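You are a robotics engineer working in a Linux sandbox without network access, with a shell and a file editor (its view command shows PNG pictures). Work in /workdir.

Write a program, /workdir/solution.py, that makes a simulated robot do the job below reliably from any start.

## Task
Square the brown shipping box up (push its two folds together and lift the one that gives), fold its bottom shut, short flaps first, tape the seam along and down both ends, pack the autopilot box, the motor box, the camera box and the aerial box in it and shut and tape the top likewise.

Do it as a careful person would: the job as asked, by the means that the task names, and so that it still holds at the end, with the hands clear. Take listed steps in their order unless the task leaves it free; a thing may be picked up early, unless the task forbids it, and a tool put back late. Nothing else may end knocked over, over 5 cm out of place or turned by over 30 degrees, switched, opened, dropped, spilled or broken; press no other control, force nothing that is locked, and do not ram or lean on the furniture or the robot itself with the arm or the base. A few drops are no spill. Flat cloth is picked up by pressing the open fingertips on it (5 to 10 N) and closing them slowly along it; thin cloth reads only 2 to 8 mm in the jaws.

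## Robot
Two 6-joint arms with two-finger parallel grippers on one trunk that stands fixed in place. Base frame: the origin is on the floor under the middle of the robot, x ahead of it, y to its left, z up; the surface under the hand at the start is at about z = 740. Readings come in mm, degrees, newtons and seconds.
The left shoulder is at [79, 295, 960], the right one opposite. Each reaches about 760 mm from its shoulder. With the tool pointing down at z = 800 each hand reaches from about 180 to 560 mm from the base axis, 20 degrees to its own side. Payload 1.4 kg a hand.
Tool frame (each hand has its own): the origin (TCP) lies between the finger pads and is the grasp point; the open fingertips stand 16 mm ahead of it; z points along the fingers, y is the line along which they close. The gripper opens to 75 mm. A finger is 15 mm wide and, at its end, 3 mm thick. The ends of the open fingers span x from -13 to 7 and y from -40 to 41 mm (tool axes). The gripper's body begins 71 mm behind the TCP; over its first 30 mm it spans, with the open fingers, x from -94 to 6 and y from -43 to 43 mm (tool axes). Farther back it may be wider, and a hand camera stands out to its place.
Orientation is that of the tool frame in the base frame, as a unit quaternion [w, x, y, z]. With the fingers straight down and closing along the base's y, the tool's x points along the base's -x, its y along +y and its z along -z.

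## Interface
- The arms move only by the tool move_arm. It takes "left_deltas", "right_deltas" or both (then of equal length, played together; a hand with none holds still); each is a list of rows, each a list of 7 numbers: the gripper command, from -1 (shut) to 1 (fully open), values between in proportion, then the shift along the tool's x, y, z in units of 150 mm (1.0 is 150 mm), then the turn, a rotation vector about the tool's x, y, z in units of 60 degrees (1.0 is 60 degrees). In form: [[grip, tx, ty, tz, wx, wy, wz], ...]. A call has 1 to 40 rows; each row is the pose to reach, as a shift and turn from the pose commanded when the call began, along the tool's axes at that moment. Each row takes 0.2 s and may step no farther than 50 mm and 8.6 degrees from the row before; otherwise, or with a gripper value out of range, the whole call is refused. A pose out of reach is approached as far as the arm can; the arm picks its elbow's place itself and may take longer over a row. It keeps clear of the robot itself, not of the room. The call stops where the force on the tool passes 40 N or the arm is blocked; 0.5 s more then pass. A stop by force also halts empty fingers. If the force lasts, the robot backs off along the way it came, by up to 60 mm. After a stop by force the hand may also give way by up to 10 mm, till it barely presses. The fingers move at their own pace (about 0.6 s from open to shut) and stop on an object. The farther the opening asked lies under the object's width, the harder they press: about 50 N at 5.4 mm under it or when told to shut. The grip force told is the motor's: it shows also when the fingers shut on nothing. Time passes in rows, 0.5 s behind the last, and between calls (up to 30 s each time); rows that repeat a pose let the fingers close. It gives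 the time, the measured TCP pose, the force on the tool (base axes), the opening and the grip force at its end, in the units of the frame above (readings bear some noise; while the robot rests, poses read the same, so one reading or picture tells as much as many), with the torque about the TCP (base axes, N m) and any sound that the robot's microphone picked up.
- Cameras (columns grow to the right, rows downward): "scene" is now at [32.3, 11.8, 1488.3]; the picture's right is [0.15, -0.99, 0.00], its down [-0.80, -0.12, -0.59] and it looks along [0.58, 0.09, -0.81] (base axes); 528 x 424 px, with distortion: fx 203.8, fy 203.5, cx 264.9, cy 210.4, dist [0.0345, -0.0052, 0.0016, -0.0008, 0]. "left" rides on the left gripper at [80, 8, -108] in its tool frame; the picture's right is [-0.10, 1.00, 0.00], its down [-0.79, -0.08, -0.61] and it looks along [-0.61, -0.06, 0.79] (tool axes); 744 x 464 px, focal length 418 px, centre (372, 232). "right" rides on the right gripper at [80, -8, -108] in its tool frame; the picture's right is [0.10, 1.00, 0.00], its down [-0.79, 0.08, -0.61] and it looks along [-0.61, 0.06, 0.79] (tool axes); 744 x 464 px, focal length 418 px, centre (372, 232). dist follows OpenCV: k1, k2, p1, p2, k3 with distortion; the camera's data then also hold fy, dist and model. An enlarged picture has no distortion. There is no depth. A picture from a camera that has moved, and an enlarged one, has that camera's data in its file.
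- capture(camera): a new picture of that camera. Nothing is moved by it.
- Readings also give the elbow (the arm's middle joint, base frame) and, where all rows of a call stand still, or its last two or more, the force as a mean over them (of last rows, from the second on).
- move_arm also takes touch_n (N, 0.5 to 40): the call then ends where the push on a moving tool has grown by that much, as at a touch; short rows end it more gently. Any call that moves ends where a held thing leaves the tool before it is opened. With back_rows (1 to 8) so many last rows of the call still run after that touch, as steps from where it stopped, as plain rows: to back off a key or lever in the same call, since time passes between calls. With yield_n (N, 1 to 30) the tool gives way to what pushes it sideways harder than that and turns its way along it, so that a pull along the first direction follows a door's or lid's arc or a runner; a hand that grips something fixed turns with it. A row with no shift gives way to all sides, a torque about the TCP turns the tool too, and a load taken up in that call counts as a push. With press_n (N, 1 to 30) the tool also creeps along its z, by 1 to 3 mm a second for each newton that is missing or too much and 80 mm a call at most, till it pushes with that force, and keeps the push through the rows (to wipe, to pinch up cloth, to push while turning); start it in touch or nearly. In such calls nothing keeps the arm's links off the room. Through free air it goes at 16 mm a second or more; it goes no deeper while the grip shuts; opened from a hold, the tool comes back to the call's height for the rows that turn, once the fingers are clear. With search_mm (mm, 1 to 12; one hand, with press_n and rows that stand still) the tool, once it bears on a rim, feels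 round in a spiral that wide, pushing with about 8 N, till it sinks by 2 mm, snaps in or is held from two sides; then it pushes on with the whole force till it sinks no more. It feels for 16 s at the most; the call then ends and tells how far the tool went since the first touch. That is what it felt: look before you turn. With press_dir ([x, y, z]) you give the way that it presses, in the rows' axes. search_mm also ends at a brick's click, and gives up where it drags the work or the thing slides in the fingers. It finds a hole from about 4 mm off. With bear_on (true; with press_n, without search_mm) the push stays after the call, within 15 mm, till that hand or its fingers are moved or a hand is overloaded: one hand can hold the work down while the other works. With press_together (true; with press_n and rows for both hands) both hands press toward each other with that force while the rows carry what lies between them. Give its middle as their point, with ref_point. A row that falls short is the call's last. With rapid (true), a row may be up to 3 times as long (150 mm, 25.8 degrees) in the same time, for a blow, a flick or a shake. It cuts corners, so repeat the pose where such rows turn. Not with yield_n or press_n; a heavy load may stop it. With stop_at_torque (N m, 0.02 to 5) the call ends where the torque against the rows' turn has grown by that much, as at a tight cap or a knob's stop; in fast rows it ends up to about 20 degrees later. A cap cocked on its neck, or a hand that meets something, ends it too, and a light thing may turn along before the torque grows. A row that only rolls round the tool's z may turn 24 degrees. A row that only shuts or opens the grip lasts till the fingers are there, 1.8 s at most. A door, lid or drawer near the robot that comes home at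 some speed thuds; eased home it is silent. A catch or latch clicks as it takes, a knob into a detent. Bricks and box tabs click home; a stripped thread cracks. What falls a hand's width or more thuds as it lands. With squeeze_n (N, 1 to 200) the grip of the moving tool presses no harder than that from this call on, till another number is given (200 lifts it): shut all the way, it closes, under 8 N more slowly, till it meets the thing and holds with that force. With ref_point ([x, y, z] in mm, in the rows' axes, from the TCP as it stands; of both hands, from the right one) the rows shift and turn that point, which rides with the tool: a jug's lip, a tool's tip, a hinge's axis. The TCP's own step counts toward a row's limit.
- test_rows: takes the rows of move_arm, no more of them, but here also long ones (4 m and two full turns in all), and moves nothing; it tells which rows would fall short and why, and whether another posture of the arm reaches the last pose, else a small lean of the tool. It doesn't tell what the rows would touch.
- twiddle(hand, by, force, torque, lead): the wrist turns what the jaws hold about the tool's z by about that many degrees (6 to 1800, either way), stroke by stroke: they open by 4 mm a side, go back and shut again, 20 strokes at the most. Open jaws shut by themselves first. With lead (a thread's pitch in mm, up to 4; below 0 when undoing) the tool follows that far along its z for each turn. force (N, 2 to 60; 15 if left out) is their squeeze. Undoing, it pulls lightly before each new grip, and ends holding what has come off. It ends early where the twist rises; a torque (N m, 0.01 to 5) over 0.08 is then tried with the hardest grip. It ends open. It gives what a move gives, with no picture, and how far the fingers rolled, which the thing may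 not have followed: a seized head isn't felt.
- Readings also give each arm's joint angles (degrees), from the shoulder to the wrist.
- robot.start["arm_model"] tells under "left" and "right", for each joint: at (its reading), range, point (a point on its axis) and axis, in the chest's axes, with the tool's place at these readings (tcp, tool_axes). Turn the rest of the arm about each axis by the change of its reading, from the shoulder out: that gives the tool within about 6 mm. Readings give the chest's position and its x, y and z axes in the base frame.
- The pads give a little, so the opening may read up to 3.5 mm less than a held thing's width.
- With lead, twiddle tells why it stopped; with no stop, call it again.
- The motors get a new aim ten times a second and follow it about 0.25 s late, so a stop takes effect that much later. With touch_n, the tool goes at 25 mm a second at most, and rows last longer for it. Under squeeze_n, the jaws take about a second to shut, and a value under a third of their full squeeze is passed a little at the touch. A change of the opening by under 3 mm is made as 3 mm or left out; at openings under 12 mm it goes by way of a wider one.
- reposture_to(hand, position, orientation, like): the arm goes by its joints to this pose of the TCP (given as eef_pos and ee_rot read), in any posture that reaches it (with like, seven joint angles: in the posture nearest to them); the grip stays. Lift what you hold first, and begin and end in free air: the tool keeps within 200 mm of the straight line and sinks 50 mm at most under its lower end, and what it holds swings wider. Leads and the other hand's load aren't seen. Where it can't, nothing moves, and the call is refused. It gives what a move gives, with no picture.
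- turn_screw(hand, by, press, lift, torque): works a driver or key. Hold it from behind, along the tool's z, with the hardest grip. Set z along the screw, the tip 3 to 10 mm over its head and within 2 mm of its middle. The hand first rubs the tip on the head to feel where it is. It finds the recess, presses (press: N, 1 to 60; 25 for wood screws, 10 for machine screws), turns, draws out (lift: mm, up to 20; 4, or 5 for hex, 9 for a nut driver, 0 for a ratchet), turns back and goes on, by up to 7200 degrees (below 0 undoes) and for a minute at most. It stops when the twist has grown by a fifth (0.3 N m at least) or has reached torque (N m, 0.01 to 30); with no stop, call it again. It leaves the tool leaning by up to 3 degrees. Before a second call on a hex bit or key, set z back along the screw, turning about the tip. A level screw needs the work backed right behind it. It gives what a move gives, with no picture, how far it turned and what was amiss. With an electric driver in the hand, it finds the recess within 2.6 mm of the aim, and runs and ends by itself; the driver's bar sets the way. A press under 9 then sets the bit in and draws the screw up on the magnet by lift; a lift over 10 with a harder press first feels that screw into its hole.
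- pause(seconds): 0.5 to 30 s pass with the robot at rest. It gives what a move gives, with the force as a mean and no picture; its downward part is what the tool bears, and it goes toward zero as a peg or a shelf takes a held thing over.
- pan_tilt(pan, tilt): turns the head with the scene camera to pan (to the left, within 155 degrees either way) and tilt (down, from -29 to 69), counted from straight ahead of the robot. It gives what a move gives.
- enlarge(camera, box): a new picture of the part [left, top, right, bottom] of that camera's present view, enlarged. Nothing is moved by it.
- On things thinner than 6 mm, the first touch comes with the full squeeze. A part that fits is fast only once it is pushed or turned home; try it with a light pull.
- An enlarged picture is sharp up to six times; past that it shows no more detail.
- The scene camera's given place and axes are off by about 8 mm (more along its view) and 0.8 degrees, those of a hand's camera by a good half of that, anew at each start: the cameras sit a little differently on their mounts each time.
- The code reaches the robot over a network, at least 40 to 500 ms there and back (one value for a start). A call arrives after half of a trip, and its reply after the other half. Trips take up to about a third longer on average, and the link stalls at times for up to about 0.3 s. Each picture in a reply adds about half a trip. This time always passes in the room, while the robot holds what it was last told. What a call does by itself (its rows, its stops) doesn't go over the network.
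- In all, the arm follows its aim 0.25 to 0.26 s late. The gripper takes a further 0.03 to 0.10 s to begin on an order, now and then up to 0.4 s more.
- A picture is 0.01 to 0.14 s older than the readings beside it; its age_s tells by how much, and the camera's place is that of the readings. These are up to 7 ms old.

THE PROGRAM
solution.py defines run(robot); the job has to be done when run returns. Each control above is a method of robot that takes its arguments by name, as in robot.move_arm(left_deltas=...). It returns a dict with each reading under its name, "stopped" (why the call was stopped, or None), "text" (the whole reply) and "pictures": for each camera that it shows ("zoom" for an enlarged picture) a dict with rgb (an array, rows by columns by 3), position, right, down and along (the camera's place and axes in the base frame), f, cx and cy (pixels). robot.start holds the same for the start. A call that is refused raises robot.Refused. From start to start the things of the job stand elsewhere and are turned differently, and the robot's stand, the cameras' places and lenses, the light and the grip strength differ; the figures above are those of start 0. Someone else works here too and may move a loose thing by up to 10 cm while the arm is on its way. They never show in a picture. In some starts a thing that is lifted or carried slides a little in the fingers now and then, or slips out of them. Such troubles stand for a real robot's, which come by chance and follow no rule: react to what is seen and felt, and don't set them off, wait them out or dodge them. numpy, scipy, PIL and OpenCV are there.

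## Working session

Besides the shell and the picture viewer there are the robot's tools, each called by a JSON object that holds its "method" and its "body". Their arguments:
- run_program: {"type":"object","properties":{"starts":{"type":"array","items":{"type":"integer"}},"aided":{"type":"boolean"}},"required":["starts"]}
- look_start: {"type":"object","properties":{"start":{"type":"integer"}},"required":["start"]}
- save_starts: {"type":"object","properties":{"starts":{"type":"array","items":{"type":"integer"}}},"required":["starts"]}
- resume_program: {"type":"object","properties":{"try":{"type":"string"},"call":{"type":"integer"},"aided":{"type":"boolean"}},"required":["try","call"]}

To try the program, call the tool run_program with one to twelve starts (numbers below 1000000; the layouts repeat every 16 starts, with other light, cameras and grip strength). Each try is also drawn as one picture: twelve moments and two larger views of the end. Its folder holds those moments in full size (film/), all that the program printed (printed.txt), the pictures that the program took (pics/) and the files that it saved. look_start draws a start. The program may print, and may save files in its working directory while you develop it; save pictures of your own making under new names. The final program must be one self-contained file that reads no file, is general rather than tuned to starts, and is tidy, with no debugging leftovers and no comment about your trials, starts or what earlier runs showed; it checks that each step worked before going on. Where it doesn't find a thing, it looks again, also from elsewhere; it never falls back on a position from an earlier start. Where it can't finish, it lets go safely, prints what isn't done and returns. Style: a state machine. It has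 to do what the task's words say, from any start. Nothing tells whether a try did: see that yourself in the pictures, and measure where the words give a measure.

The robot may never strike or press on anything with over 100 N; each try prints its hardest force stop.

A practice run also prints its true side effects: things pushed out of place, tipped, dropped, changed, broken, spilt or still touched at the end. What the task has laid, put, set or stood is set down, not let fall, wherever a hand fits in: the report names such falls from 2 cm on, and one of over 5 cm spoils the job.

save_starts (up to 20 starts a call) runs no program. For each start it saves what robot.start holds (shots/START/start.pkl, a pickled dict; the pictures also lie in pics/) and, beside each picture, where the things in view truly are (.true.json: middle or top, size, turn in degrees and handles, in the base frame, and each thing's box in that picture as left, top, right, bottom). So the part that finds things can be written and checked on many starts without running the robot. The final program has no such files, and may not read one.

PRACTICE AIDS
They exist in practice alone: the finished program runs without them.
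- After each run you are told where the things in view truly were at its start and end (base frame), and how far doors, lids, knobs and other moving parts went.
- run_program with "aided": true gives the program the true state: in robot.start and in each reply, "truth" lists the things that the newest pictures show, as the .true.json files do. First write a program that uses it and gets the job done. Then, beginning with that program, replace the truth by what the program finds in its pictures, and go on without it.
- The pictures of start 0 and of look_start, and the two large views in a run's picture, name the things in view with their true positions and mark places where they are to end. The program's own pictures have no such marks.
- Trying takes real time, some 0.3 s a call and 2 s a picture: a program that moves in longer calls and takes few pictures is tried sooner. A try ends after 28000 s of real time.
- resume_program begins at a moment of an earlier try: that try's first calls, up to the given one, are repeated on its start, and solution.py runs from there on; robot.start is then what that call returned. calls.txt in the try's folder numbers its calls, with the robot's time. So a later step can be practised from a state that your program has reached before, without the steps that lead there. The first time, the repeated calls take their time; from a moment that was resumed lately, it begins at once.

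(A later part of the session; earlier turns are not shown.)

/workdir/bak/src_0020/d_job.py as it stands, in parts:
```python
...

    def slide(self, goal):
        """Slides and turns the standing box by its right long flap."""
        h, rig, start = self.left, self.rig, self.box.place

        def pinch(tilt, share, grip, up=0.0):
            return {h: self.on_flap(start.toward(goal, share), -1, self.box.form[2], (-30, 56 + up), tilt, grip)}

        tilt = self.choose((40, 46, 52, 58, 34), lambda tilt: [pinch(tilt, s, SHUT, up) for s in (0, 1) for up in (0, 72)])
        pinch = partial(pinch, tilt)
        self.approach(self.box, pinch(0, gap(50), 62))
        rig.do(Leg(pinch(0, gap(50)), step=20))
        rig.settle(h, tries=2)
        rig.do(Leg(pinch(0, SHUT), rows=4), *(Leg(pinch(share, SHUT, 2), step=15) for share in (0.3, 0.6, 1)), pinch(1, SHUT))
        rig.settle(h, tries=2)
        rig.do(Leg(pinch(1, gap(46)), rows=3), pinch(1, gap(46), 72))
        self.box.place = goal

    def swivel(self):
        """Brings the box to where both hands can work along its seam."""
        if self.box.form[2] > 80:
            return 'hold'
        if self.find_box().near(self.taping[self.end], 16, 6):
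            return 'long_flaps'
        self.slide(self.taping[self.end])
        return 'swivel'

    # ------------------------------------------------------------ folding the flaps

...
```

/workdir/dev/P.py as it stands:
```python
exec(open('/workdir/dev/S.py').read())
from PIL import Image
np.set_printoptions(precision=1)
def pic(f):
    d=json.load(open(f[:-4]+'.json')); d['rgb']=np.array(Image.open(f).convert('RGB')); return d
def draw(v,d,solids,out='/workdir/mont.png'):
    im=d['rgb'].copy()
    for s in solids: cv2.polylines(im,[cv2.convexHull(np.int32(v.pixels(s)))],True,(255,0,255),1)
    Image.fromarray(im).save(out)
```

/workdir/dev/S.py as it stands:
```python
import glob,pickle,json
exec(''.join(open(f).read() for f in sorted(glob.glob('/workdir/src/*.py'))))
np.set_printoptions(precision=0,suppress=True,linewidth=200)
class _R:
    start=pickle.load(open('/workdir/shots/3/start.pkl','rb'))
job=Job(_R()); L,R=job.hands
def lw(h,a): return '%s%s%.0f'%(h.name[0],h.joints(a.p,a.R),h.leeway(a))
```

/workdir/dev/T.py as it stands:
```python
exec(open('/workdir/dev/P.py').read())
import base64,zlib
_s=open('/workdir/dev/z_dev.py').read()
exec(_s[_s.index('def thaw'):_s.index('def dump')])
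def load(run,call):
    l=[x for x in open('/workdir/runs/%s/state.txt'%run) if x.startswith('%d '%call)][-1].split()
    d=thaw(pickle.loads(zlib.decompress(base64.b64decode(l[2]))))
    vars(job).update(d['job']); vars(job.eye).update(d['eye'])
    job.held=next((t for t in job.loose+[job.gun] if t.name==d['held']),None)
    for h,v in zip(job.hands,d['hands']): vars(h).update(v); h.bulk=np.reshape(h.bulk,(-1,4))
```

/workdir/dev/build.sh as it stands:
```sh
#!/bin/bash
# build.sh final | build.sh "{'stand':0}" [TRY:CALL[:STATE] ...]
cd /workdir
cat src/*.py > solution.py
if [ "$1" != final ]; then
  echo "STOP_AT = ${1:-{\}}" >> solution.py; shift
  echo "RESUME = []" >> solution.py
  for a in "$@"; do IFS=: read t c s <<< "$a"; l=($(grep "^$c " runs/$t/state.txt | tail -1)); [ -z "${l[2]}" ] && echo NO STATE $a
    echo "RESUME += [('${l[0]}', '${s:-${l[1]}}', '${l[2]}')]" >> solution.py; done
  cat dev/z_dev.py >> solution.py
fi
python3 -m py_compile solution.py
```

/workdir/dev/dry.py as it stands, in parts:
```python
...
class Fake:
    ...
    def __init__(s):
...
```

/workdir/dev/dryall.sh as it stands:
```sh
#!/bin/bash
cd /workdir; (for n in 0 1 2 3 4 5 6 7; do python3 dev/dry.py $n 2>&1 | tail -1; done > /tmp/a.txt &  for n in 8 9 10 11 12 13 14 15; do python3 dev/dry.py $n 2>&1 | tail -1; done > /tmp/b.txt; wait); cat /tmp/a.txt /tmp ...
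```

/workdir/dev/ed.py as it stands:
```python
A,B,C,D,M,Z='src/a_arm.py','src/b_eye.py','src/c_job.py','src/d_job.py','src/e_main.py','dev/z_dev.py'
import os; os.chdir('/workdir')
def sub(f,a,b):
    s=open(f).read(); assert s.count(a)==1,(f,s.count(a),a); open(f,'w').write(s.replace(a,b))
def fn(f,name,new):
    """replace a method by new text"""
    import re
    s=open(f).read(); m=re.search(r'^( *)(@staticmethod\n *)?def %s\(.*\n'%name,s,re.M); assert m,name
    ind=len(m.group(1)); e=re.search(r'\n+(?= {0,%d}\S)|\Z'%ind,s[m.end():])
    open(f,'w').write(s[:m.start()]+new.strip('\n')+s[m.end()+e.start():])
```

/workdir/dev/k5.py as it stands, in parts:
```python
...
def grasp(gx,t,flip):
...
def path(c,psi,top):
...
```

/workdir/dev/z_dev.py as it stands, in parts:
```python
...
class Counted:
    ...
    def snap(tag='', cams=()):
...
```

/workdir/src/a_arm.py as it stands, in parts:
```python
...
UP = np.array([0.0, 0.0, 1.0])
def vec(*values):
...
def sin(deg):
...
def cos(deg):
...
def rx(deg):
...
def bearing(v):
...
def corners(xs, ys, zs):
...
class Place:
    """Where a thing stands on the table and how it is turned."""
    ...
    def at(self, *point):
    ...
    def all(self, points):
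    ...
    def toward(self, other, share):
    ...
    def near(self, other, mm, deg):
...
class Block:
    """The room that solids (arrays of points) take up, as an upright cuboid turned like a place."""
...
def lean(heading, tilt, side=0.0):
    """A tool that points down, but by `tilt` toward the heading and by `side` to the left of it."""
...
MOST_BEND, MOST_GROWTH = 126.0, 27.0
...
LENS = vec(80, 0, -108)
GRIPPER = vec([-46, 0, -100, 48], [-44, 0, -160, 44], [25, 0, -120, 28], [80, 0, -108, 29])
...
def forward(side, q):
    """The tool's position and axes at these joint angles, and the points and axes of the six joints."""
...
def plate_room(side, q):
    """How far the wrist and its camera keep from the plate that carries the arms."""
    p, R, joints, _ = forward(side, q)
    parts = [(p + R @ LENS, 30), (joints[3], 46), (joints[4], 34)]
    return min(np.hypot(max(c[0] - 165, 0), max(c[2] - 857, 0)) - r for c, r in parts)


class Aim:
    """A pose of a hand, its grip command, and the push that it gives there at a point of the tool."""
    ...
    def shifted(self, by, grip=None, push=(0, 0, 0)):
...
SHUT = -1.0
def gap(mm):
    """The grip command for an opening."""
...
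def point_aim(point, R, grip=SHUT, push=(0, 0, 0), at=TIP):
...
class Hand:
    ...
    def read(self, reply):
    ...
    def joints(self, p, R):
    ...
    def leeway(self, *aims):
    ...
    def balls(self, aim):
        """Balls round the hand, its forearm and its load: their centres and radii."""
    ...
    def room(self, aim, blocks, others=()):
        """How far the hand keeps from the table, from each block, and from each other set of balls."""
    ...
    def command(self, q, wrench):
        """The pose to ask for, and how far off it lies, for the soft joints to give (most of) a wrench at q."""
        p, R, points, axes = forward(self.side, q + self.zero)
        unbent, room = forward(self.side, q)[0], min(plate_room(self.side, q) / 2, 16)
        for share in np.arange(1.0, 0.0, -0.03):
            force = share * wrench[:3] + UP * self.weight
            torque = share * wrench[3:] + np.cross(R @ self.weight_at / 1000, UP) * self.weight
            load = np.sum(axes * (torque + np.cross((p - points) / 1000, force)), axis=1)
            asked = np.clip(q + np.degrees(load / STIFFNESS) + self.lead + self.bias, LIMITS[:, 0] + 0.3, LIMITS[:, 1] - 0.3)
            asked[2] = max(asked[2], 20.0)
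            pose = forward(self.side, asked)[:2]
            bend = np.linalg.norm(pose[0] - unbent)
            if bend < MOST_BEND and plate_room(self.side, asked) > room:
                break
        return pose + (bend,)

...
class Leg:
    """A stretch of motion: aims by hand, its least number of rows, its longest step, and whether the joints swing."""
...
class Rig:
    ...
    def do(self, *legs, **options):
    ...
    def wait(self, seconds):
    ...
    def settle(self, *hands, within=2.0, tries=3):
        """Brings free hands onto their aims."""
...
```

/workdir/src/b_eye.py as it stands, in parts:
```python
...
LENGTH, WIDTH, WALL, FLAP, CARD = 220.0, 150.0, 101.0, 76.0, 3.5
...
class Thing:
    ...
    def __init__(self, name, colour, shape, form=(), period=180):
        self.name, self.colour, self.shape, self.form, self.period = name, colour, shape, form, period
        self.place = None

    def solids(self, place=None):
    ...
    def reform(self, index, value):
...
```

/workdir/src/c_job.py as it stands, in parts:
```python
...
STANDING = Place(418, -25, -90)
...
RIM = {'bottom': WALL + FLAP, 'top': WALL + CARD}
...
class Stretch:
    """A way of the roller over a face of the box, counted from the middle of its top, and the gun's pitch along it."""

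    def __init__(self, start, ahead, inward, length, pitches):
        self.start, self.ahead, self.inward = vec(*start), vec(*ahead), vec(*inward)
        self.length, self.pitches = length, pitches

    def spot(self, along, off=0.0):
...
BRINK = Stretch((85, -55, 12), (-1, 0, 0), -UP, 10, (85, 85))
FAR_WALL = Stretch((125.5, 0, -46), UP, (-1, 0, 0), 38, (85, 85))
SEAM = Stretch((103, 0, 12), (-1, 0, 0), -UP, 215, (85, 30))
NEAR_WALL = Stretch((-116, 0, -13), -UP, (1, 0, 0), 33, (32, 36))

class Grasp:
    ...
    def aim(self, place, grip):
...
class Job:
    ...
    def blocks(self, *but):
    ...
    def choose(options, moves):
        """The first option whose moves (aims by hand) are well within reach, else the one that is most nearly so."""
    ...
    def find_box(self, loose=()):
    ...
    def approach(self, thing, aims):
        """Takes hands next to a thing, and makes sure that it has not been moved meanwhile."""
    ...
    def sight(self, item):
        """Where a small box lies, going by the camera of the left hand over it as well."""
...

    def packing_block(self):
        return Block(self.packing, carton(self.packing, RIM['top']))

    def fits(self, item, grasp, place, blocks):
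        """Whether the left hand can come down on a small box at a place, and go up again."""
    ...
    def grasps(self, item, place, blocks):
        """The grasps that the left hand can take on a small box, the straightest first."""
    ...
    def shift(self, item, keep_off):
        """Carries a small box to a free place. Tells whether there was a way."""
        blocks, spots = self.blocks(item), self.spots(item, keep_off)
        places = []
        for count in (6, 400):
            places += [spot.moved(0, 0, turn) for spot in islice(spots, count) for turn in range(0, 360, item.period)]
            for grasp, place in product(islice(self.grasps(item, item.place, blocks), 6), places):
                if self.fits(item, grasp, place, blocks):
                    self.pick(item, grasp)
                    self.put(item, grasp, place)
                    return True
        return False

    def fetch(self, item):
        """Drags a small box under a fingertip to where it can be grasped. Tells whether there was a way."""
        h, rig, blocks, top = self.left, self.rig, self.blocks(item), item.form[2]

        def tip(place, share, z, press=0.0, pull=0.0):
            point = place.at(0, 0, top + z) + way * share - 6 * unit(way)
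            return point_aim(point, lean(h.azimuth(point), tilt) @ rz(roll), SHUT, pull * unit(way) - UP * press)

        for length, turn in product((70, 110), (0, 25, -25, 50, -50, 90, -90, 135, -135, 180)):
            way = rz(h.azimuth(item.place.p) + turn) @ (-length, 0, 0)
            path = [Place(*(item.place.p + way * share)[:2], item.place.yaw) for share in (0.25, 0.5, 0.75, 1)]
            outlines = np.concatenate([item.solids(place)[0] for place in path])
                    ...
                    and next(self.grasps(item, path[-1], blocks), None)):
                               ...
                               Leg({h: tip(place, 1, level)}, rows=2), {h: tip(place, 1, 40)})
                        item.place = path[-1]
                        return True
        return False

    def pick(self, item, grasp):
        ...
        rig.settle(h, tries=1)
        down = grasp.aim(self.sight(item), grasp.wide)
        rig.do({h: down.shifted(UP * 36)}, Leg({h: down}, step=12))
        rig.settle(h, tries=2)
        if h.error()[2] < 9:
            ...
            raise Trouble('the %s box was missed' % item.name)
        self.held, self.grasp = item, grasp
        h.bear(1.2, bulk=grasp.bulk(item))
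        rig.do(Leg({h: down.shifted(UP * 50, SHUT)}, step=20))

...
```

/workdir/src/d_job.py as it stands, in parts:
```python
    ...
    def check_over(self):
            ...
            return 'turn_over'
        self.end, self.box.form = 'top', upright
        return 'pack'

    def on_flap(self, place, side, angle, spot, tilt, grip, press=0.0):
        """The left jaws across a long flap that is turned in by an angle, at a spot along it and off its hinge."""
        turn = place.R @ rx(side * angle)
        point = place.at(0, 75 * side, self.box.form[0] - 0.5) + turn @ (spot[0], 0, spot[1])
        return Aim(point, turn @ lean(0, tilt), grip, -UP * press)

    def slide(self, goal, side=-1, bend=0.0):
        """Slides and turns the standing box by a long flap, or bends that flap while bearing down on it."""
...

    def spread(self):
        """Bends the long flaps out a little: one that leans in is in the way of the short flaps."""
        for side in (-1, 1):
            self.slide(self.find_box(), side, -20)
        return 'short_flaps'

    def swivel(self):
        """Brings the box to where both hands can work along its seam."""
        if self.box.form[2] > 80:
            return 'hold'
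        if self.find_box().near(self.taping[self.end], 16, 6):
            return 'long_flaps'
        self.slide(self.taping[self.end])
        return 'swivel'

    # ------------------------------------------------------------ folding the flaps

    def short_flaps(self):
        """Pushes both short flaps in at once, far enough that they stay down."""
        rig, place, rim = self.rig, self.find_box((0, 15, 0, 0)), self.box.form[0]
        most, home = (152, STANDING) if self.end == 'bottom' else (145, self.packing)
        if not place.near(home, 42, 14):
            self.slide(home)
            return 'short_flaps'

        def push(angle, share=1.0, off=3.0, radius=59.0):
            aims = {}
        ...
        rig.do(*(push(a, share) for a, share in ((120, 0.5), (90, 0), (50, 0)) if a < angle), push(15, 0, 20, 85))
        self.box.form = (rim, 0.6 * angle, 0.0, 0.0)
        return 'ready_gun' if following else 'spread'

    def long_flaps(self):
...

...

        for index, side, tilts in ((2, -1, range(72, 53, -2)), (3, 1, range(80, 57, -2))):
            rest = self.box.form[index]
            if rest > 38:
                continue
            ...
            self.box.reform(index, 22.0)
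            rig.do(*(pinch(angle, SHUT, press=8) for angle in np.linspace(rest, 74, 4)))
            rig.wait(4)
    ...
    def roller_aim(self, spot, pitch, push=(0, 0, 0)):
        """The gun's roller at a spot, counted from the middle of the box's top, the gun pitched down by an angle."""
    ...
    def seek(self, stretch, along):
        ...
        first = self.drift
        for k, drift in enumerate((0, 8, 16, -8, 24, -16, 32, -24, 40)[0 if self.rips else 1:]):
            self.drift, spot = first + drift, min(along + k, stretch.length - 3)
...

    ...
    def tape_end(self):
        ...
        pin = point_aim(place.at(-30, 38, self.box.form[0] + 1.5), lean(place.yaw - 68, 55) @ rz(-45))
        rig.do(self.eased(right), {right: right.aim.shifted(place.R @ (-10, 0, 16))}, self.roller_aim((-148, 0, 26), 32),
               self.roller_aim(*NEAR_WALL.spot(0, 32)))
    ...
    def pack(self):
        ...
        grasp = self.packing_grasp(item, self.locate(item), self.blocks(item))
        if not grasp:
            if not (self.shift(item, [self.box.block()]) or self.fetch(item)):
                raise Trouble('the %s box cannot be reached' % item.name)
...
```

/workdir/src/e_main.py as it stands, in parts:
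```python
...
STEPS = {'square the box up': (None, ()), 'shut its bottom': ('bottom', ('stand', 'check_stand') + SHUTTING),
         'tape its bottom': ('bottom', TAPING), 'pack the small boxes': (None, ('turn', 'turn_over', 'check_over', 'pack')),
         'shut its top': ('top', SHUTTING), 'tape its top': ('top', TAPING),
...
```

```bash
cd /workdir && sed -n 178,190p runs/086_start37/log.txt | cut -c1-170; grep -h "\.hold:" runs/086*/log.txt | grep -v "F\[-\?[0-9] -\?[0-9] -\?[0-9]\]" | cut -c1-100 | head -14; grep -h -B1 "snap" runs/086*/log.txt | grep long_flaps | cut -c1-100 | head -24; grep -n "^21[3-5]\b" runs/086_start37/calls.txt | cut -c1-300
```

```text
 .long_flaps:1516 #196 t322 L[309 -27 974] e[-4 1 -3] r0 F[-1 1 2] w46 
 see #197 shipping NO [0.85] (463 -50 -38) [177 91 0 0] err(4 -2 -3) leftW=87 left_b=88 right_b=90
 .long_flaps:1517 #198 t324 L[345 -54 956] e[-2 1 -6] r1 F[-3 3 0] w46 
 .long_flaps:1519 #200 t327 L[348 -55 961] e[1 -1 -1] r0 F[0 1 0] w3 
 .long_flaps:1523 #204 t333 L[373 -20 928] e[-1 -1 -1] r1 F[-1 -2 8] w3 
 snap #206 front_b=74 leftW=88 left_b=89 right_b=90 {'centre': [417.0, -107.0, 867.0], 'yaw': -38.0, 'tilt': 90}
 .long_flaps:1527 #207 t341 L[341 1 967] e[4 -4 6] r1 F[2 -2 -2] w19 
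 .long_flaps:1516 #208 t343 L[404 91 975] e[0 0 2] r0 F[1 0 -1] w48 
 see #209 shipping NO [0.87] (463 -50 -38) [177 91 42 0] err(-2 -4 0) front_b=42 leftW=88 left_b=88 right_b=90
 .long_flaps:1517 #210 t345 L[438 63 962] e[-2 -1 -3] r1 F[-2 1 -1] w48 
 .long_flaps:1519 #212 t347 L[441 62 968] e[1 -2 4] r1 F[-1 0 0] w3 
 .long_flaps:1523 #215 t351 L[442 62 971] e[0 0 0] r0 F[0 -2 0] w3 STOP stopped in row 1 (left hand): the arm was blocked; the commanded pose is now the measured one
!! Trouble a move was stopped: stopped in row 1 (left hand): the arm was blocked; the commanded pose is now the measured one [('long_flaps', 1523), ('do', 399)]
 .hold:1546 #251 t463 L[402 -5 917] e[-10 10 -5] r2 F[-1 2 22] w45 
 .hold:1546 #393 t685 L[395 -4 915] e[-22 14 -7] r6 F[-4 4 24] w46 
 .hold:1546 #263 t430 L[414 -8 917] e[-11 7 -4] r3 F[-2 1 21] w45 
 .hold:1546 #227 t372 L[408 -4 919] e[-9 10 -3] r3 F[-1 2 20] w45 
 .hold:1546 #547 t862 L[407 -69 846] e[-8 8 -3] r3 F[-2 2 21] w45 
 .hold:1546 #274 t433 L[386 -12 917] e[-12 11 -4] r3 F[-1 0 21] w45 
 .hold:1546 #593 t891 L[390 -65 845] e[-10 12 -4] r3 F[-2 2 21] w46 
 .hold:1546 #253 t480 L[408 -7 916] e[-10 11 -5] r3 F[-2 0 17] w45 
 .hold:1546 #395 t704 L[393 -1 912] e[-24 18 -9] r7 F[-4 2 23] w47 
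 .hold:1546 #527 t916 L[399 3 911] e[-22 19 -11] r7 F[-4 3 24] w47 
 .hold:1546 #655 t1124 L[407 -8 911] e[-22 16 -10] r6 F[-3 2 23] w47 
 .hold:1546 #276 t423 L[406 -11 915] e[-10 7 -6] r3 F[-3 1 22] w46 
 .hold:1546 #670 t1012 L[405 -72 844] e[-8 9 -5] r2 F[-2 2 20] w45 
 .long_flaps:1523 #222 t409 L[368 -22 930] e[-3 0 0] r1 F[0 0 8] w3 
 .long_flaps:1523 #234 t432 L[406 29 927] e[1 3 -2] r1 F[-2 1 9] w3 
 .long_flaps:1523 #237 t385 L[374 -22 931] e[-2 -2 2] r2 F[0 -2 10] w2 
 .long_flaps:1523 #249 t405 L[413 31 926] e[0 3 -3] r0 F[2 2 6] w2 
 .long_flaps:1523 #198 t324 L[371 -21 927] e[0 -1 -2] r1 F[-1 -2 9] w3 
 .long_flaps:1523 #210 t345 L[405 28 927] e[-1 0 -3] r1 F[-1 2 8] w3 
 .long_flaps:1523 #518 t812 L[363 -80 853] e[-3 1 -3] r1 F[-3 0 9] w3 
 .long_flaps:1523 #529 t833 L[402 -31 855] e[-2 -2 -1] r1 F[-1 2 4] w3 
 .long_flaps:1523 #204 t333 L[373 -20 928] e[-1 -1 -1] r1 F[-1 -2 8] w3 
 .long_flaps:1523 #246 t388 L[351 -31 927] e[-5 -1 -3] r1 F[0 -3 8] w2 
 .long_flaps:1523 #258 t408 L[388 19 929] e[-1 -1 0] r1 F[-4 2 10] w3 
 .long_flaps:1523 #564 t844 L[347 -80 853] e[-5 2 -3] r1 F[-2 0 8] w2 
 .long_flaps:1523 #576 t864 L[391 -29 857] e[-1 -1 1] r1 F[-2 2 4] w3 
 .long_flaps:1523 #224 t426 L[374 -29 925] e[-1 0 -5] r1 F[0 -2 8] w3 
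 .long_flaps:1523 #237 t449 L[407 19 928] e[-1 -2 -2] r1 F[-2 3 8] w3 
 .long_flaps:1523 #249 t380 L[368 -26 927] e[-4 -2 -2] r1 F[0 -1 7] w3 
 .long_flaps:1523 #261 t399 L[405 26 928] e[-1 2 -1] r0 F[-1 1 8] w3 
 .long_flaps:1523 #643 t968 L[360 -83 854] e[0 1 -2] r0 F[-1 2 8] w2 
 .long_flaps:1523 #654 t987 L[398 -32 858] e[-1 -1 2] r1 F[-1 0 0] w2 
213:213 348.7 s move_arm
214:214 349.6 s move_arm
215:215 351.0 s move_arm
```

```bash
cd /workdir && for r in runs/086_start{34,41,36,38,43,32} runs/085_start{26,24,28}; do echo "$r: $(grep -E '^==|_t=' $r/log.txt | awk '/^==/{s=$2; next} {o=""; for(i=1;i<=NF;i++) if($i ~ /^(front|back)_t=/) o=o" "$i; if(o!=last){print s":"o; last=o}}' | head -7 | tr '\n' ';')"; done; python3 dev/sm.py 086 | cut -c1-420
```

```text
runs/086_start34: short_flaps: front_t=4;long_flaps: front_t=5;long_flaps: front_t=6;hold: front_t=5;hold: front_t=6;
runs/086_start41: swivel: front_t=4;hold: front_t=5;hold: front_t=3;hold: front_t=5;hold: front_t=4;hold: front_t=5;hold: front_t=4;
runs/086_start36: swivel: front_t=3;long_flaps: front_t=4;long_flaps: front_t=3;hold: front_t=4;hold: front_t=5;turn: front_t=4;pack: front_t=3;
runs/086_start38: long_flaps: back_t=74;long_flaps: back_t=41;long_flaps: back_t=41 front_t=74;hold: back_t=41 front_t=41;hold: back_t=90 front_t=90;
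runs/086_start43: short_flaps: front_t=4;pack: front_t=3;short_flaps:;long_flaps: back_t=74;long_flaps: back_t=41;long_flaps: back_t=41 front_t=73;hold: back_t=41 front_t=41;
runs/086_start32: 
runs/085_start26: swivel: front_t=3;long_flaps: front_t=4;long_flaps: front_t=3;hold: front_t=4;hold: front_t=5;check_tape: front_t=6;turn: front_t=4;
runs/085_start24: long_flaps: back_t=74;long_flaps: back_t=41;long_flaps: back_t=41 front_t=73;hold: back_t=41 front_t=41;hold: back_t=90 front_t=90;
runs/085_start28: swivel: front_t=4;short_flaps:;long_flaps: back_t=74;long_flaps: back_t=41;long_flaps: back_t=41 front_t=74;hold: back_t=41 front_t=41;hold: back_t=90 front_t=88;
086_start32 clear#38+++ drag#83+ square#91 overbend#116 stand#134 short_flaps#155 ready_gun#173 
   !! stopped in row 7 (right hand): the held thing left the tool('ready_gun', 1618), ('move_gun', 1602), ('leave_gun', 1580), ('travel', 875), ('travel', 4
   ready_gun#187+ swivel#201+ long_flaps#213 hold#237 tape#252 
   !! the tape gun is held up 'tape_end', 1749), ('roll', 1700), ('seek', 1686), ('set_roller', 1667), ('press_roller', 1659)]
   ready_gun#376 swivel#378 hold#378 tape#394 
   !! stopped in row 13 (right hand): the held thing left the tool('tape', 1716), ('travel', 875), ('travel', 413), ('do', 399)]
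   ready_gun#404 
   !! the left hand is held up 'ready_gun', 1616), ('gun_at', 1611), ('park', 891), ('withdraw', 883), ('travel', 875), ('travel', 413), ('do', 402)]
   ready_gun#406 
   !! the left hand is held up 'ready_gun', 1616), ('gun_at', 1611), ('park', 891), ('withdraw', 883), ('travel', 875), ('travel', 413), ('do', 402)]
   end#407t712
086_start33 clear#38+++ 
   !! it would meet the robot 'clear', 1176), ('<genexpr>', 1176), ('shift', 1106), ('pick', 1144), ('do', 399)]
   clear#94 
   !! it would meet the robot 'clear', 1176), ('<genexpr>', 1176), ('shift', 1106), ('pick', 1144), ('do', 399)]
   clear#106 
   !! it would meet the robot 'clear', 1176), ('<genexpr>', 1176), ('shift', 1106), ('pick', 1144), ('do', 399)]
   clear#118 
   !! it would meet the robot 'clear', 1176), ('<genexpr>', 1176), ('shift', 1106), ('pick', 1144), ('do', 399)]
   clear#130 
   !! the left hand is held up 'clear', 1167), ('park', 891), ('withdraw', 883), ('travel', 875), ('travel', 413), ('do', 402)]
   end#131t225
086_start34 clear#38++ 
   !! Moved the aerial box is no longer where it was 'clear', 1176), ('<genexpr>', 1176), ('shift', 1106), ('pick', 1143), ('confirm2', 2035), ('sight', 980
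   clear#78++ drag#112+ square#120 overbend#146 stand#166 short_flaps#186 ready_gun#205+ swivel#220+ long_flaps#229 hold#252 tape#264 
   !! stopped in row 4 (right hand): the held thing left the tool('tape', 1714), ('take_gun', 1575), ('do', 399)]
   ready_gun#271 
   !! the left hand is held up 'ready_gun', 1616), ('gun_at', 1611), ('park', 891), ('withdraw', 883), ('travel', 875), ('travel', 413), ('do', 402)]
   ready_gun#273 
   !! the left hand is held up 'ready_gun', 1616), ('gun_at', 1611), ('park', 891), ('withdraw', 883), ('travel', 875), ('travel', 413), ('do', 402)]
   ready_gun#275 
   !! the left hand is held up 'ready_gun', 1616), ('gun_at', 1611), ('park', 891), ('withdraw', 883), ('travel', 875), ('travel', 413), ('do', 402)]
   end#276t451
086_start36 clear#38++ drag#69+ square#77 overbend#104 stand#122 short_flaps#143 ready_gun#161+ swivel#179+ long_flaps#190 hold#213 tape#228 check_tape#338 turn#347+ turn_over#354 pack#373++ 
   !! Moved the camera box is no longer where it was 'pack', 1797), ('pick', 1143), ('confirm2', 2035), ('sight', 980)]
   pack#423+++ short_flaps#480 ready_gun#497 swivel#499+ long_flaps#510 hold#533 tape#548 check_tape#659 stow_gun#668+ finish#682 end#685t1054
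086_start37 clear#38++ drag#74+ square#81 overbend#109 stand#128 short_flaps#150 ready_gun#169+ swivel#185+ long_flaps#195 
   !! stopped in row 1 (left hand): the arm was blocked('long_flaps', 1523), ('do', 399)]
   swivel#219 
   !! Moved the shipping box has been moved 'swivel', 1460), ('slide', 1440), ('approach', 973)]
   swivel#226 
   !! Moved the shipping box has been moved 'swivel', 1460), ('slide', 1440), ('approach', 973)]
   swivel#233 
   !! Moved the shipping box has been moved 'swivel', 1460), ('slide', 1440), ('approach', 973)]
   swivel#240 
   !! Moved the shipping box has been moved 'swivel', 1460), ('slide', 1440), ('approach', 973)]
   end#244t404
086_start38 clear#38++++ drag#98++ square#111 overbend#130 stand#148 short_flaps#170 ready_gun#189 
   !! stopped in row 1 (right hand): the held thing left the tool('ready_gun', 1618), ('move_gun', 1602), ('leave_gun', 1580), ('travel', 875), ('travel', 4
   ready_gun#207+ swivel#225+ long_flaps#237 hold#261 tape#275 check_tape#386 turn#395+ turn_over#402 pack#421+++ 
   !! Moved the aerial box is no longer where it was 'pack', 1797), ('pick', 1143), ('confirm2', 2035), ('sight', 980)]
   pack#498+ short_flaps#520 ready_gun#540 swivel#542+ long_flaps#555 hold#579 tape#594 check_tape#704 stow_gun#713+ finish#728 end#731t1070
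086_start41 clear#38++++ drag#100+ square#109 overbend#127 stand#145 short_flaps#167 ready_gun#185+ swivel#203+ long_flaps#215 hold#240 tape#254 
   !! the tape gun is held up 'tape_end', 1749), ('roll', 1700), ('seek', 1686), ('set_roller', 1667), ('press_roller', 1659)]
   ready_gun#377 swivel#380 hold#380 tape#396 
   !! the tape gun is held up 'tape_end', 1749), ('roll', 1700), ('seek', 1686), ('set_roller', 1667), ('press_roller', 1659)]
   ready_gun#510 swivel#512 hold#512 tape#528 
   !! the tape gun is held up 'tape_end', 1749), ('roll', 1700), ('seek', 1686), ('set_roller', 1667), ('press_roller', 1659)]
   ready_gun#641 swivel#643 hold#643 tape#656 check_tape#790 turn#799+ turn_over#806 pack#825 
   !! the autopilot box was missed 'pack', 1797), ('pick', 1150)]
   pack#838 
   !! the autopilot box was missed 'pack', 1797), ('pick', 1150)]
   end#847t1431
086_start43 clear#38++++ drag#106+ square#114 overbend#142 stand#161 short_flaps#182 ready_gun#202++ swivel#228+ long_flaps#241 hold#264 tape#277 check_tape#397 turn#406+ turn_over#413 pack#432 
   !! Moved the autopilot box is no longer where it was 'pack', 1797), ('pick', 1143), ('confirm2', 2035), ('sight', 980)]
   pack#441+ 
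   !! Moved the shipping box has been moved 'pack', 1806), ('approach', 973)]
   pack#470++ 
   !! stopped in row 6 (left hand): the held thing left the tool('pack', 1806), ('approach', 970), ('travel', 875), ('travel', 413), ('do', 399)]
   pack#511+ 
   !! stopped in row 6 (left hand): the held thing left the tool('pack', 1806), ('approach', 970), ('travel', 875), ('travel', 413), ('do', 399)]
   pack#537+++ short_flaps#602 ready_gun#622 swivel#624+ long_flaps#636 hold#658 tape#671 check_tape#794 stow_gun#803++ finish#818 end#821t1216
```

```bash
cd /workdir && cat > /tmp/a.py <<'E'
exec(open('dev/S.py').read())
for place,rim in ((Place(390,15,-90),104.5),(Place(398,22,-90),104.5),(Place(378,30,-84),104.5),(Place(410,0,-97),104.5),(STANDING,177),(Place(455,-25,-90),177)):
  print(place.x,place.y,rim)
  for far in (1,-1):
    o=[]
    for tilt,head in product((25,40),(0,20)):
        def push(angle,up=0):
            aims={}
            for h in job.hands:
                side=far*h.side
                tip=place.at(0,side*(68+58*sin(angle)),rim+58*cos(angle)+up)
                aims[h]=point_aim(tip,lean(bearing(place.R[:,0]*h.side)+head*h.side,tilt),SHUT)
            return aims
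        A=[push(-20,45),push(-20),push(25)]
        o.append('t%d h%d L%.0f R%.0f g%.0f'%(tilt,head,L.leeway(*(a[L] for a in A)),R.leeway(*(a[R] for a in A)),L.room(A[0][L],[],[R.balls(A[0][R])])[1]))
    print('  ',far,' | '.join(o))
E
python3 /tmp/a.py
```

```text
390 15 104.5
   1 t25 h0 L4 R18 g1 | t25 h20 L8 R20 g1 | t40 h0 L11 R27 g28 | t40 h20 L19 R32 g25
   -1 t25 h0 L21 R2 g1 | t25 h20 L23 R5 g1 | t40 h0 L30 R9 g28 | t40 h20 L35 R16 g25
398 22 104.5
   1 t25 h0 L4 R16 g1 | t25 h20 L7 R18 g1 | t40 h0 L10 R25 g28 | t40 h20 L18 R31 g25
   -1 t25 h0 L20 R-0 g1 | t25 h20 L23 R3 g1 | t40 h0 L29 R7 g28 | t40 h20 L35 R14 g25
378 30 104.5
   1 t25 h0 L10 R17 g1 | t25 h20 L13 R20 g1 | t40 h0 L17 R26 g28 | t40 h20 L24 R32 g25
   -1 t25 h0 L24 R0 g1 | t25 h20 L26 R4 g1 | t40 h0 L34 R7 g28 | t40 h20 L39 R14 g25
410 0 104.5
   1 t25 h0 L-2 R17 g1 | t25 h20 L1 R19 g1 | t40 h0 L3 R27 g28 | t40 h20 L11 R32 g25
   -1 t25 h0 L16 R2 g1 | t25 h20 L19 R5 g1 | t40 h0 L23 R11 g28 | t40 h20 L30 R17 g25
418 -25 177
   1 t25 h0 L-10 R9 g1 | t25 h20 L-6 R12 g1 | t40 h0 L-2 R17 g28 | t40 h20 L5 R23 g25
   -1 t25 h0 L5 R-10 g1 | t25 h20 L7 R-5 g1 | t40 h0 L14 R1 g28 | t40 h20 L19 R8 g25
455 -25 177
   1 t25 h0 L-16 R4 g1 | t25 h20 L-12 R7 g-1 | t40 h0 L-8 R12 g28 | t40 h20 L-1 R18 g25
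   -1 t25 h0 L-4 R-12 g1 | t25 h20 L3 R-8 g1 | t40 h0 L9 R-6 g28 | t40 h20 L14 R2 g25
```

```bash
cd /workdir && sed -n '/== clear #94/,/== clear #106/p' runs/086_start33/log.txt | cut -c1-330; grep -h "TEXT" runs/08[0-6]*/log.txt | grep -v "start33" | grep -i "body" | cut -c1-200 | head
```

```text
== clear #94 t146
 .withdraw:883 #95 t153 L[186 484 967] e[8 3 -5] r1 F[0 0 1] w75 
 see #97 autopilot ok [0.95] (448 262 -89) err(-3 2 1) 
 see #98 motor ok [0.98] (240 -95 -6) err(-3 -2 0) 
 see #99 camera ok [0.94] (358 260 -90) err(-3 1 0) 
 see #100 aerial ok [0.94] (276 261 -90) err(-2 1 0) 
 .pick:1141 #101 t164 L[240 -96 807] e[0 0 3] r0 F[-1 3 0] w75 
 hand #103 motor [0.81] vs scene (-6 -5 3) err(-9 -7 3)
 TEXT #104 left hand out of reach, approached as far as the arm can: row 1 (row 1: the arm would meet the robot's body; short by 14.0 mm and 2.0 degrees)
 .pick:1144 #104 t166 L[239 -95 802] e[0 0 0] r0 F[-2 3 0] w75 STOP it would meet the robot
!! Trouble a move was stopped: it would meet the robot [('clear', 1176), ('<genexpr>', 1176), ('shift', 1106), ('pick', 1144), ('do', 399)]
== let_go #104 t166
 .relax:1842 #105 t168 L[239 -97 802] e[0 -1 0] r2 F[0 -1 0] w75 R[80 -525 977] e[0 0 0] r0 F[1 -2 2] w0 
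 .draw_back:1848 #106 t169 L[238 -93 865] e[-1 2 -2] r2 F[0 -1 -1] w75 
== clear #106 t169
 TEXT #92 left hand out of reach, approached as far as the arm can: row 1 (row 1: the arm would meet the robot's body; short by 16.0 mm and 1.0 degrees)
 TEXT #104 left hand out of reach, approached as far as the arm can: row 1 (row 1: the arm would meet the robot's body; short by 14.0 mm and 2.0 degrees)
 TEXT #116 left hand out of reach, approached as far as the arm can: row 1 (row 1: the arm would meet the robot's body; short by 15.0 mm and 3.0 degrees)
 TEXT #128 left hand out of reach, approached as far as the arm can: row 1 (row 1: the arm would meet the robot's body; short by 15.0 mm and 5.0 degrees)
```

```bash
cd /workdir && cat > /tmp/a.py <<'E'
exec(open('dev/T.py').read())
load('086_start33',94)
it=[t for t in job.loose if t.name=='motor'][0]
print([(t.name,round(t.place.x),round(t.place.y),round(t.place.yaw)) for t in job.loose+[job.box]])
L,R=job.hands
for g in islice(job.grasps(it,it.place,job.blocks(it)),8):
    a=g.aim(it.place,g.wide); q=L.joints(a.p,a.R); J=forward(1,q)[2]
    print(q,'z',np.round(a.R[:,2],2)*100,'x',a.R[:,0]*100,'lens',a.p+a.R@LENS,'elb',J[2],'wr',J[3],'sw',J[4],'body',a.p+a.R@GRIPPER[0,:3],round(plate_room(1,q)))
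E
python3 /tmp/a.py
```

```text
[('autopilot', 448, 261, -89), ('motor', 240, -95, -6), ('camera', 358, 260, -91), ('aerial', 276, 260, -90), ('shipping box', 378, -269, -1)]
[  73.5   42.3   94.9   37.4   89.8 -111.6] z [   0.    0. -100.] x [ 99.5 -10.3   0. ] lens [ 319.8 -103.4  878. ] elb [ 116.2  110.4 1155.2] wr [ 175.9  -91.4 1016.1] sw [177.9 -98.  942.4] body [194.5 -90.4 870. ] 52
[ 70.5  54.1  72.7  47.9  89.8 -24.6] z [   0.    0. -100.] x [10.3 99.5  0. ] lens [248.5 -15.6 878. ] elb [ 137.9   79.6 1114.9] wr [ 215.3 -139.3 1016.4] sw [ 217.6 -145.8  942.7] body [ 235.5 -140.9  870. ] 38
[58.8 60.3 64.9 58.6 77.8 52.7] z [-26.   3. -97.] x [-96.1  10.   25.9] lens [191.2 -90.1 895. ] elb [ 189.2   86.7 1090.7] wr [ 310.9 -114.1  998.5] sw [ 308.4 -109.9  924.7] body [ 310.2 -102.4  854.7] 8
[  79.1   41.2  101.9   27.1  104.1 -106.6] z [ 26.  -3. -97.] x [ 96.1 -10.   25.9] lens [ 289.3 -100.2  895. ] elb [  96.6  109.6 1158.7] wr [133.5 -81.9 998.7] sw [135.9 -94.2 925.7] body [170.3 -87.9 854.7] 35
[ 68.   42.1  94.4  24.8  82.9 -26.3] z [ -3. -26. -97.] x [ 10.   96.1 -25.9] lens [251.1   9.5 853.6] elb [ 133.8  117.5 1156. ] wr [ 213.4  -79.3 1019.8] sw [ 222.3 -101.3  949.7] body [ 238.3 -113.6  878.5] 39
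[ 64.9  34.3 112.    2.   75.  -26.7] z [ -5. -50. -87.] x [  8.9  86.1 -50. ] lens [253.   27.5 823.5] elb [ 131.5  147.2 1178.2] wr [ 210.3  -21.2 1007.8] sw [226.9 -56.5 944.9] body [241.3 -85.  879.6] 43
[  72.2   37.2  104.9   25.2   86.6 -112.7] z [ -1. -14. -99.] x [ 99.5 -10.3   0. ] lens [321.4 -88.4 876.9] elb [ 114.9  128.9 1170.2] wr [ 175.3  -59.4 1013.7] sw [180.3 -74.9 941.5] body [195.9 -76.6 869. ] 52
[  74.7   48.5   83.9   49.7   92.6 -110.3] z [  1.  14. -99.] x [ 99.5 -10.3   0. ] lens [ 318.3 -118.3  876.9] elb [ 117.6   89.9 1134.8] wr [ 176.1 -123.6 1014. ] sw [ 175.4 -121.   940.1] body [ 193.1 -104.2  869. ] 50
```

```bash
cd /workdir && python3 - <<'E'
exec(open('/workdir/dev/ed.py').read())
# bend cap
sub(A,"if bend < MOST_BEND and","if bend < min(MOST_BEND, 34 + 5.1 * np.linalg.norm(force)) and")
sub(A,"parts = [(p + R @ LENS, 30), (joints[3], 46), (joints[4], 34)]","parts = [(p + R @ LENS, 30), (p + R @ (-80, 0, -85), 46), (joints[3], 46), (joints[4], 34)]")
sub(A,"How far the wrist and its camera keep","How far the gripper, its camera and the wrist keep")
# taping
sub(C,'''    def __init__(self, start, ahead, inward, length, pitches):
        self.start, self.ahead, self.inward = vec(*start), vec(*ahead), vec(*inward)
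        self.length, self.pitches = length, pitches
''','''    def __init__(self, start, ahead, inward, length, pitches, beside=(-8, 8, -16, 16, -24, 24)):
        self.start, self.ahead, self.inward = vec(*start), vec(*ahead), vec(*inward)
        self.length, self.pitches, self.beside = length, pitches, beside
''')
sub(C,"UP, (-1, 0, 0), 38, (85, 85))","UP, (-1, 0, 0), 38, (85, 85), (8, 16, -8, 24, -16, 32, -24, 40))")
sub(C,"SEAM = Stretch((103, 0, 12), (-1, 0, 0),","SEAM = Stretch((103, 0, 12), (-1, -0.05, 0),")
sub(C,"NEAR_WALL = Stretch((-116, 0, -13)","NEAR_WALL = Stretch((-116, -12, -13)")
sub(D,"enumerate((0, 8, 16, -8, 24, -16, 32, -24, 40)[0 if self.rips else 1:])","enumerate((0,) * bool(self.rips) + stretch.beside)")
sub(D,"self.roller_aim((-148, 0, 26), 32)","self.roller_aim((-148, -12, 26), 32)")
# packing block, misses
fn(C,'packing_block','''
    def packing_block(self):
        return Block(self.packing, [self.packing.all(corners((-124, 124), (-92, 92), (0, RIM['top'] + FLAP + 8)))])
''')
sub(B,"        self.place = None\n","        self.place, self.misses = None, 0\n")
sub(C,"product(islice(self.grasps(item, item.place, blocks), 6), places)","product(grasps, places)")
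sub(C,"""        places = []
        for count""","""        grasps, places = list(islice(self.grasps(item, item.place, blocks), 3 * item.misses, 3 * item.misses + 6)), []
        for count""")
sub(C,"""                        item.place = path[-1]
""","""                        item.place, item.misses = path[-1], 0
""")
sub(C,"""        down = grasp.aim(self.sight(item), grasp.wide)
""","""        down = grasp.aim(self.sight(item), grasp.wide)
        item.misses += 1
""")
sub(C,"        self.held, self.grasp = item, grasp\n","        self.held, self.grasp, item.misses = item, grasp, 0\n")
sub(D,"""        if not grasp:
            if not (self.shift""","""        if not grasp or item.misses > 1:
            if not (self.shift""")
# slide, spread
fn(D,'on_flap','''
    def on_flap(self, place, side, angle, spot, tilt, grip, press=0.0):
        """The left jaws across a long flap that is turned in by an angle, at a spot along it and off its hinge."""
        turn = place.R @ rx(side * angle)
        point = place.at(0, 75 * side, self.box.form[0] - 0.5) + turn @ (spot[0], 0, spot[1])
        return Aim(point, turn @ lean(0, tilt), grip, -UP * press)
''')
fn(D,'slide','''
    def slide(self, goal):
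        """Slides and turns the standing box by its right long flap."""
        h, rig, start, angle = self.left, self.rig, self.box.place, self.box.form[2]

        def pinch(tilt, share, grip, out=0.0, up=0.0):
            return {h: self.on_flap(start.toward(goal, share), -1, angle, (-30, 56 + out), tilt, grip).shifted(UP * up)}

        above = 42, 22 + 60 * abs(sin(angle))
        tilt = self.choose((40, 46, 52, 58, 34), lambda tilt: [pinch(tilt, s, SHUT, *z) for s in (0, 1) for z in ((), above)])
        pinch = partial(pinch, tilt)
        self.approach(self.box, pinch(0, gap(50), *above))
        rig.do(pinch(0, gap(50), 42), Leg(pinch(0, gap(50)), step=20))
        rig.settle(h, tries=2)
        rig.do(Leg(pinch(0, SHUT), rows=4), *(Leg(pinch(share, SHUT, 2), step=15) for share in (0.3, 0.6, 1)), pinch(1, SHUT))
        rig.settle(h, tries=2)
        rig.do(Leg(pinch(1, gap(46)), rows=3), pinch(1, gap(46), 42), pinch(1, gap(46), *above))
        self.box.place = goal

    def bring_home(self, loose=()):
        """Tells whether the box stands where both hands reach its flaps, and slides it there if not."""
        home = STANDING if self.end == 'bottom' else self.packing
        if self.find_box(loose).near(home, 42, 14):
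            return True
        self.slide(home)
        return False
''')
fn(D,'spread','''
    def spread(self):
        """Bends the long flaps out a little, against each other: one that leans in would stop the short flaps."""
        if not self.bring_home():
            return 'spread'
        place, (rim, short, _, _) = self.box.place, self.box.form

        def push(angle, force=0.0, up=0.0):
            aims = {}
            for h in self.hands:
                outward = -h.side * place.R[:, 1]
                tip = place.at(0, 0, rim + 58 * cos(angle) + up) + outward * (69 + 58 * sin(angle))
                aims[h] = point_aim(tip, lean(bearing(place.R[:, 0] * h.side) + 20 * h.side, 42), SHUT, outward * force)
            return aims

        self.approach(self.box, push(-15, up=50))
        self.rig.do(Leg(push(-15), step=20), Leg(push(0), step=10), Leg(push(14, 2.5), step=6))
        self.rig.wait(3)
        snap('spread')
        self.rig.do(Leg(push(-10), step=15), push(-15, up=50))
        self.box.form = rim, short, -7.0, -7.0
        return 'short_flaps' if self.end == 'bottom' else 'pack'
''')
sub(D,"""        self.end, self.box.form = 'top', upright
        return 'pack'""","""        self.end, self.box.form = 'top', upright
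        return 'spread'""")
sub(D,"""        rig, place, rim = self.rig, self.find_box((0, 15, 0, 0)), self.box.form[0]
        most, home = (152, STANDING) if self.end == 'bottom' else (145, self.packing)
        if not place.near(home, 42, 14):
            self.slide(home)
            return 'short_flaps'
""","""        if not self.bring_home((0, 15, 0, 0)):
            return 'short_flaps'
        rig, place, rim, most = self.rig, self.box.place, self.box.form[0], 152 if self.end == 'bottom' else 145
""")
sub(D,"        self.box.form = (rim, 0.6 * angle, 0.0, 0.0)\n","        self.box.reform(1, 0.6 * angle)\n")
sub(D,"            rest = self.box.form[index]\n","            rest = max(self.box.form[index], -3.0)\n")
sub(D,"""        if self.find_box().near(self.taping[self.end], 16, 6):""","""        unsure = tuple(10 * (5 < angle < 38) for angle in self.box.form[2:])
        if self.find_box((0, 0) + unsure).near(self.taping[self.end], 16, 6):""")
sub(D,"""            rig.do(*(pinch(angle, SHUT, press=8) for angle in np.linspace(rest, 74, 4)))""","""            rig.do(*(pinch(angle, SHUT, press=press) for angle, press in zip(np.linspace(rest, 74, 4), (4, 8, 8, 8))))""")
sub(M,"'pack the small boxes': (None, ('turn', 'turn_over', 'check_over', 'pack')),","'pack the small boxes': (None, ('turn', 'turn_over', 'check_over', 'spread', 'pack')),")
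E
dev/build.sh "{}" && Z=1 dev/dryall.sh
```

```text
0 cpu10 t833 c4 d2 p7 finish 
1 cpu10 t842 c5 d3 p5 finish 
2 cpu10 t822 c5 d2 p5 finish 
3 cpu10 t820 c4 d2 p6 finish 
4 cpu9 t775 c3 d2 p5 finish 
5 cpu11 t796 c3 d2 p6 finish 
6 cpu12 t827 c5 d2 p5 finish 
7 cpu11 t823 c4 d2 p6 finish 
8 cpu9 t775 c2 d2 p6 finish 
9 cpu9 t826 c5 d2 p5 finish 
10 cpu9 t805 c4 d3 p5 finish 
11 cpu10 t826 c5 d2 p5 finish 
12 cpu9 t748 c2 d2 p5 finish 
13 cpu12 t831 c4 d2 p7 finish 
14 cpu13 t852 c5 d3 p6 finish 
15 cpu12 t814 c4 d2 p6 finish 
```

```bash
cd /workdir && cp -r src bak/src_0110 && dev/build.sh "{'!':7}"
```

```text
(no output)
```

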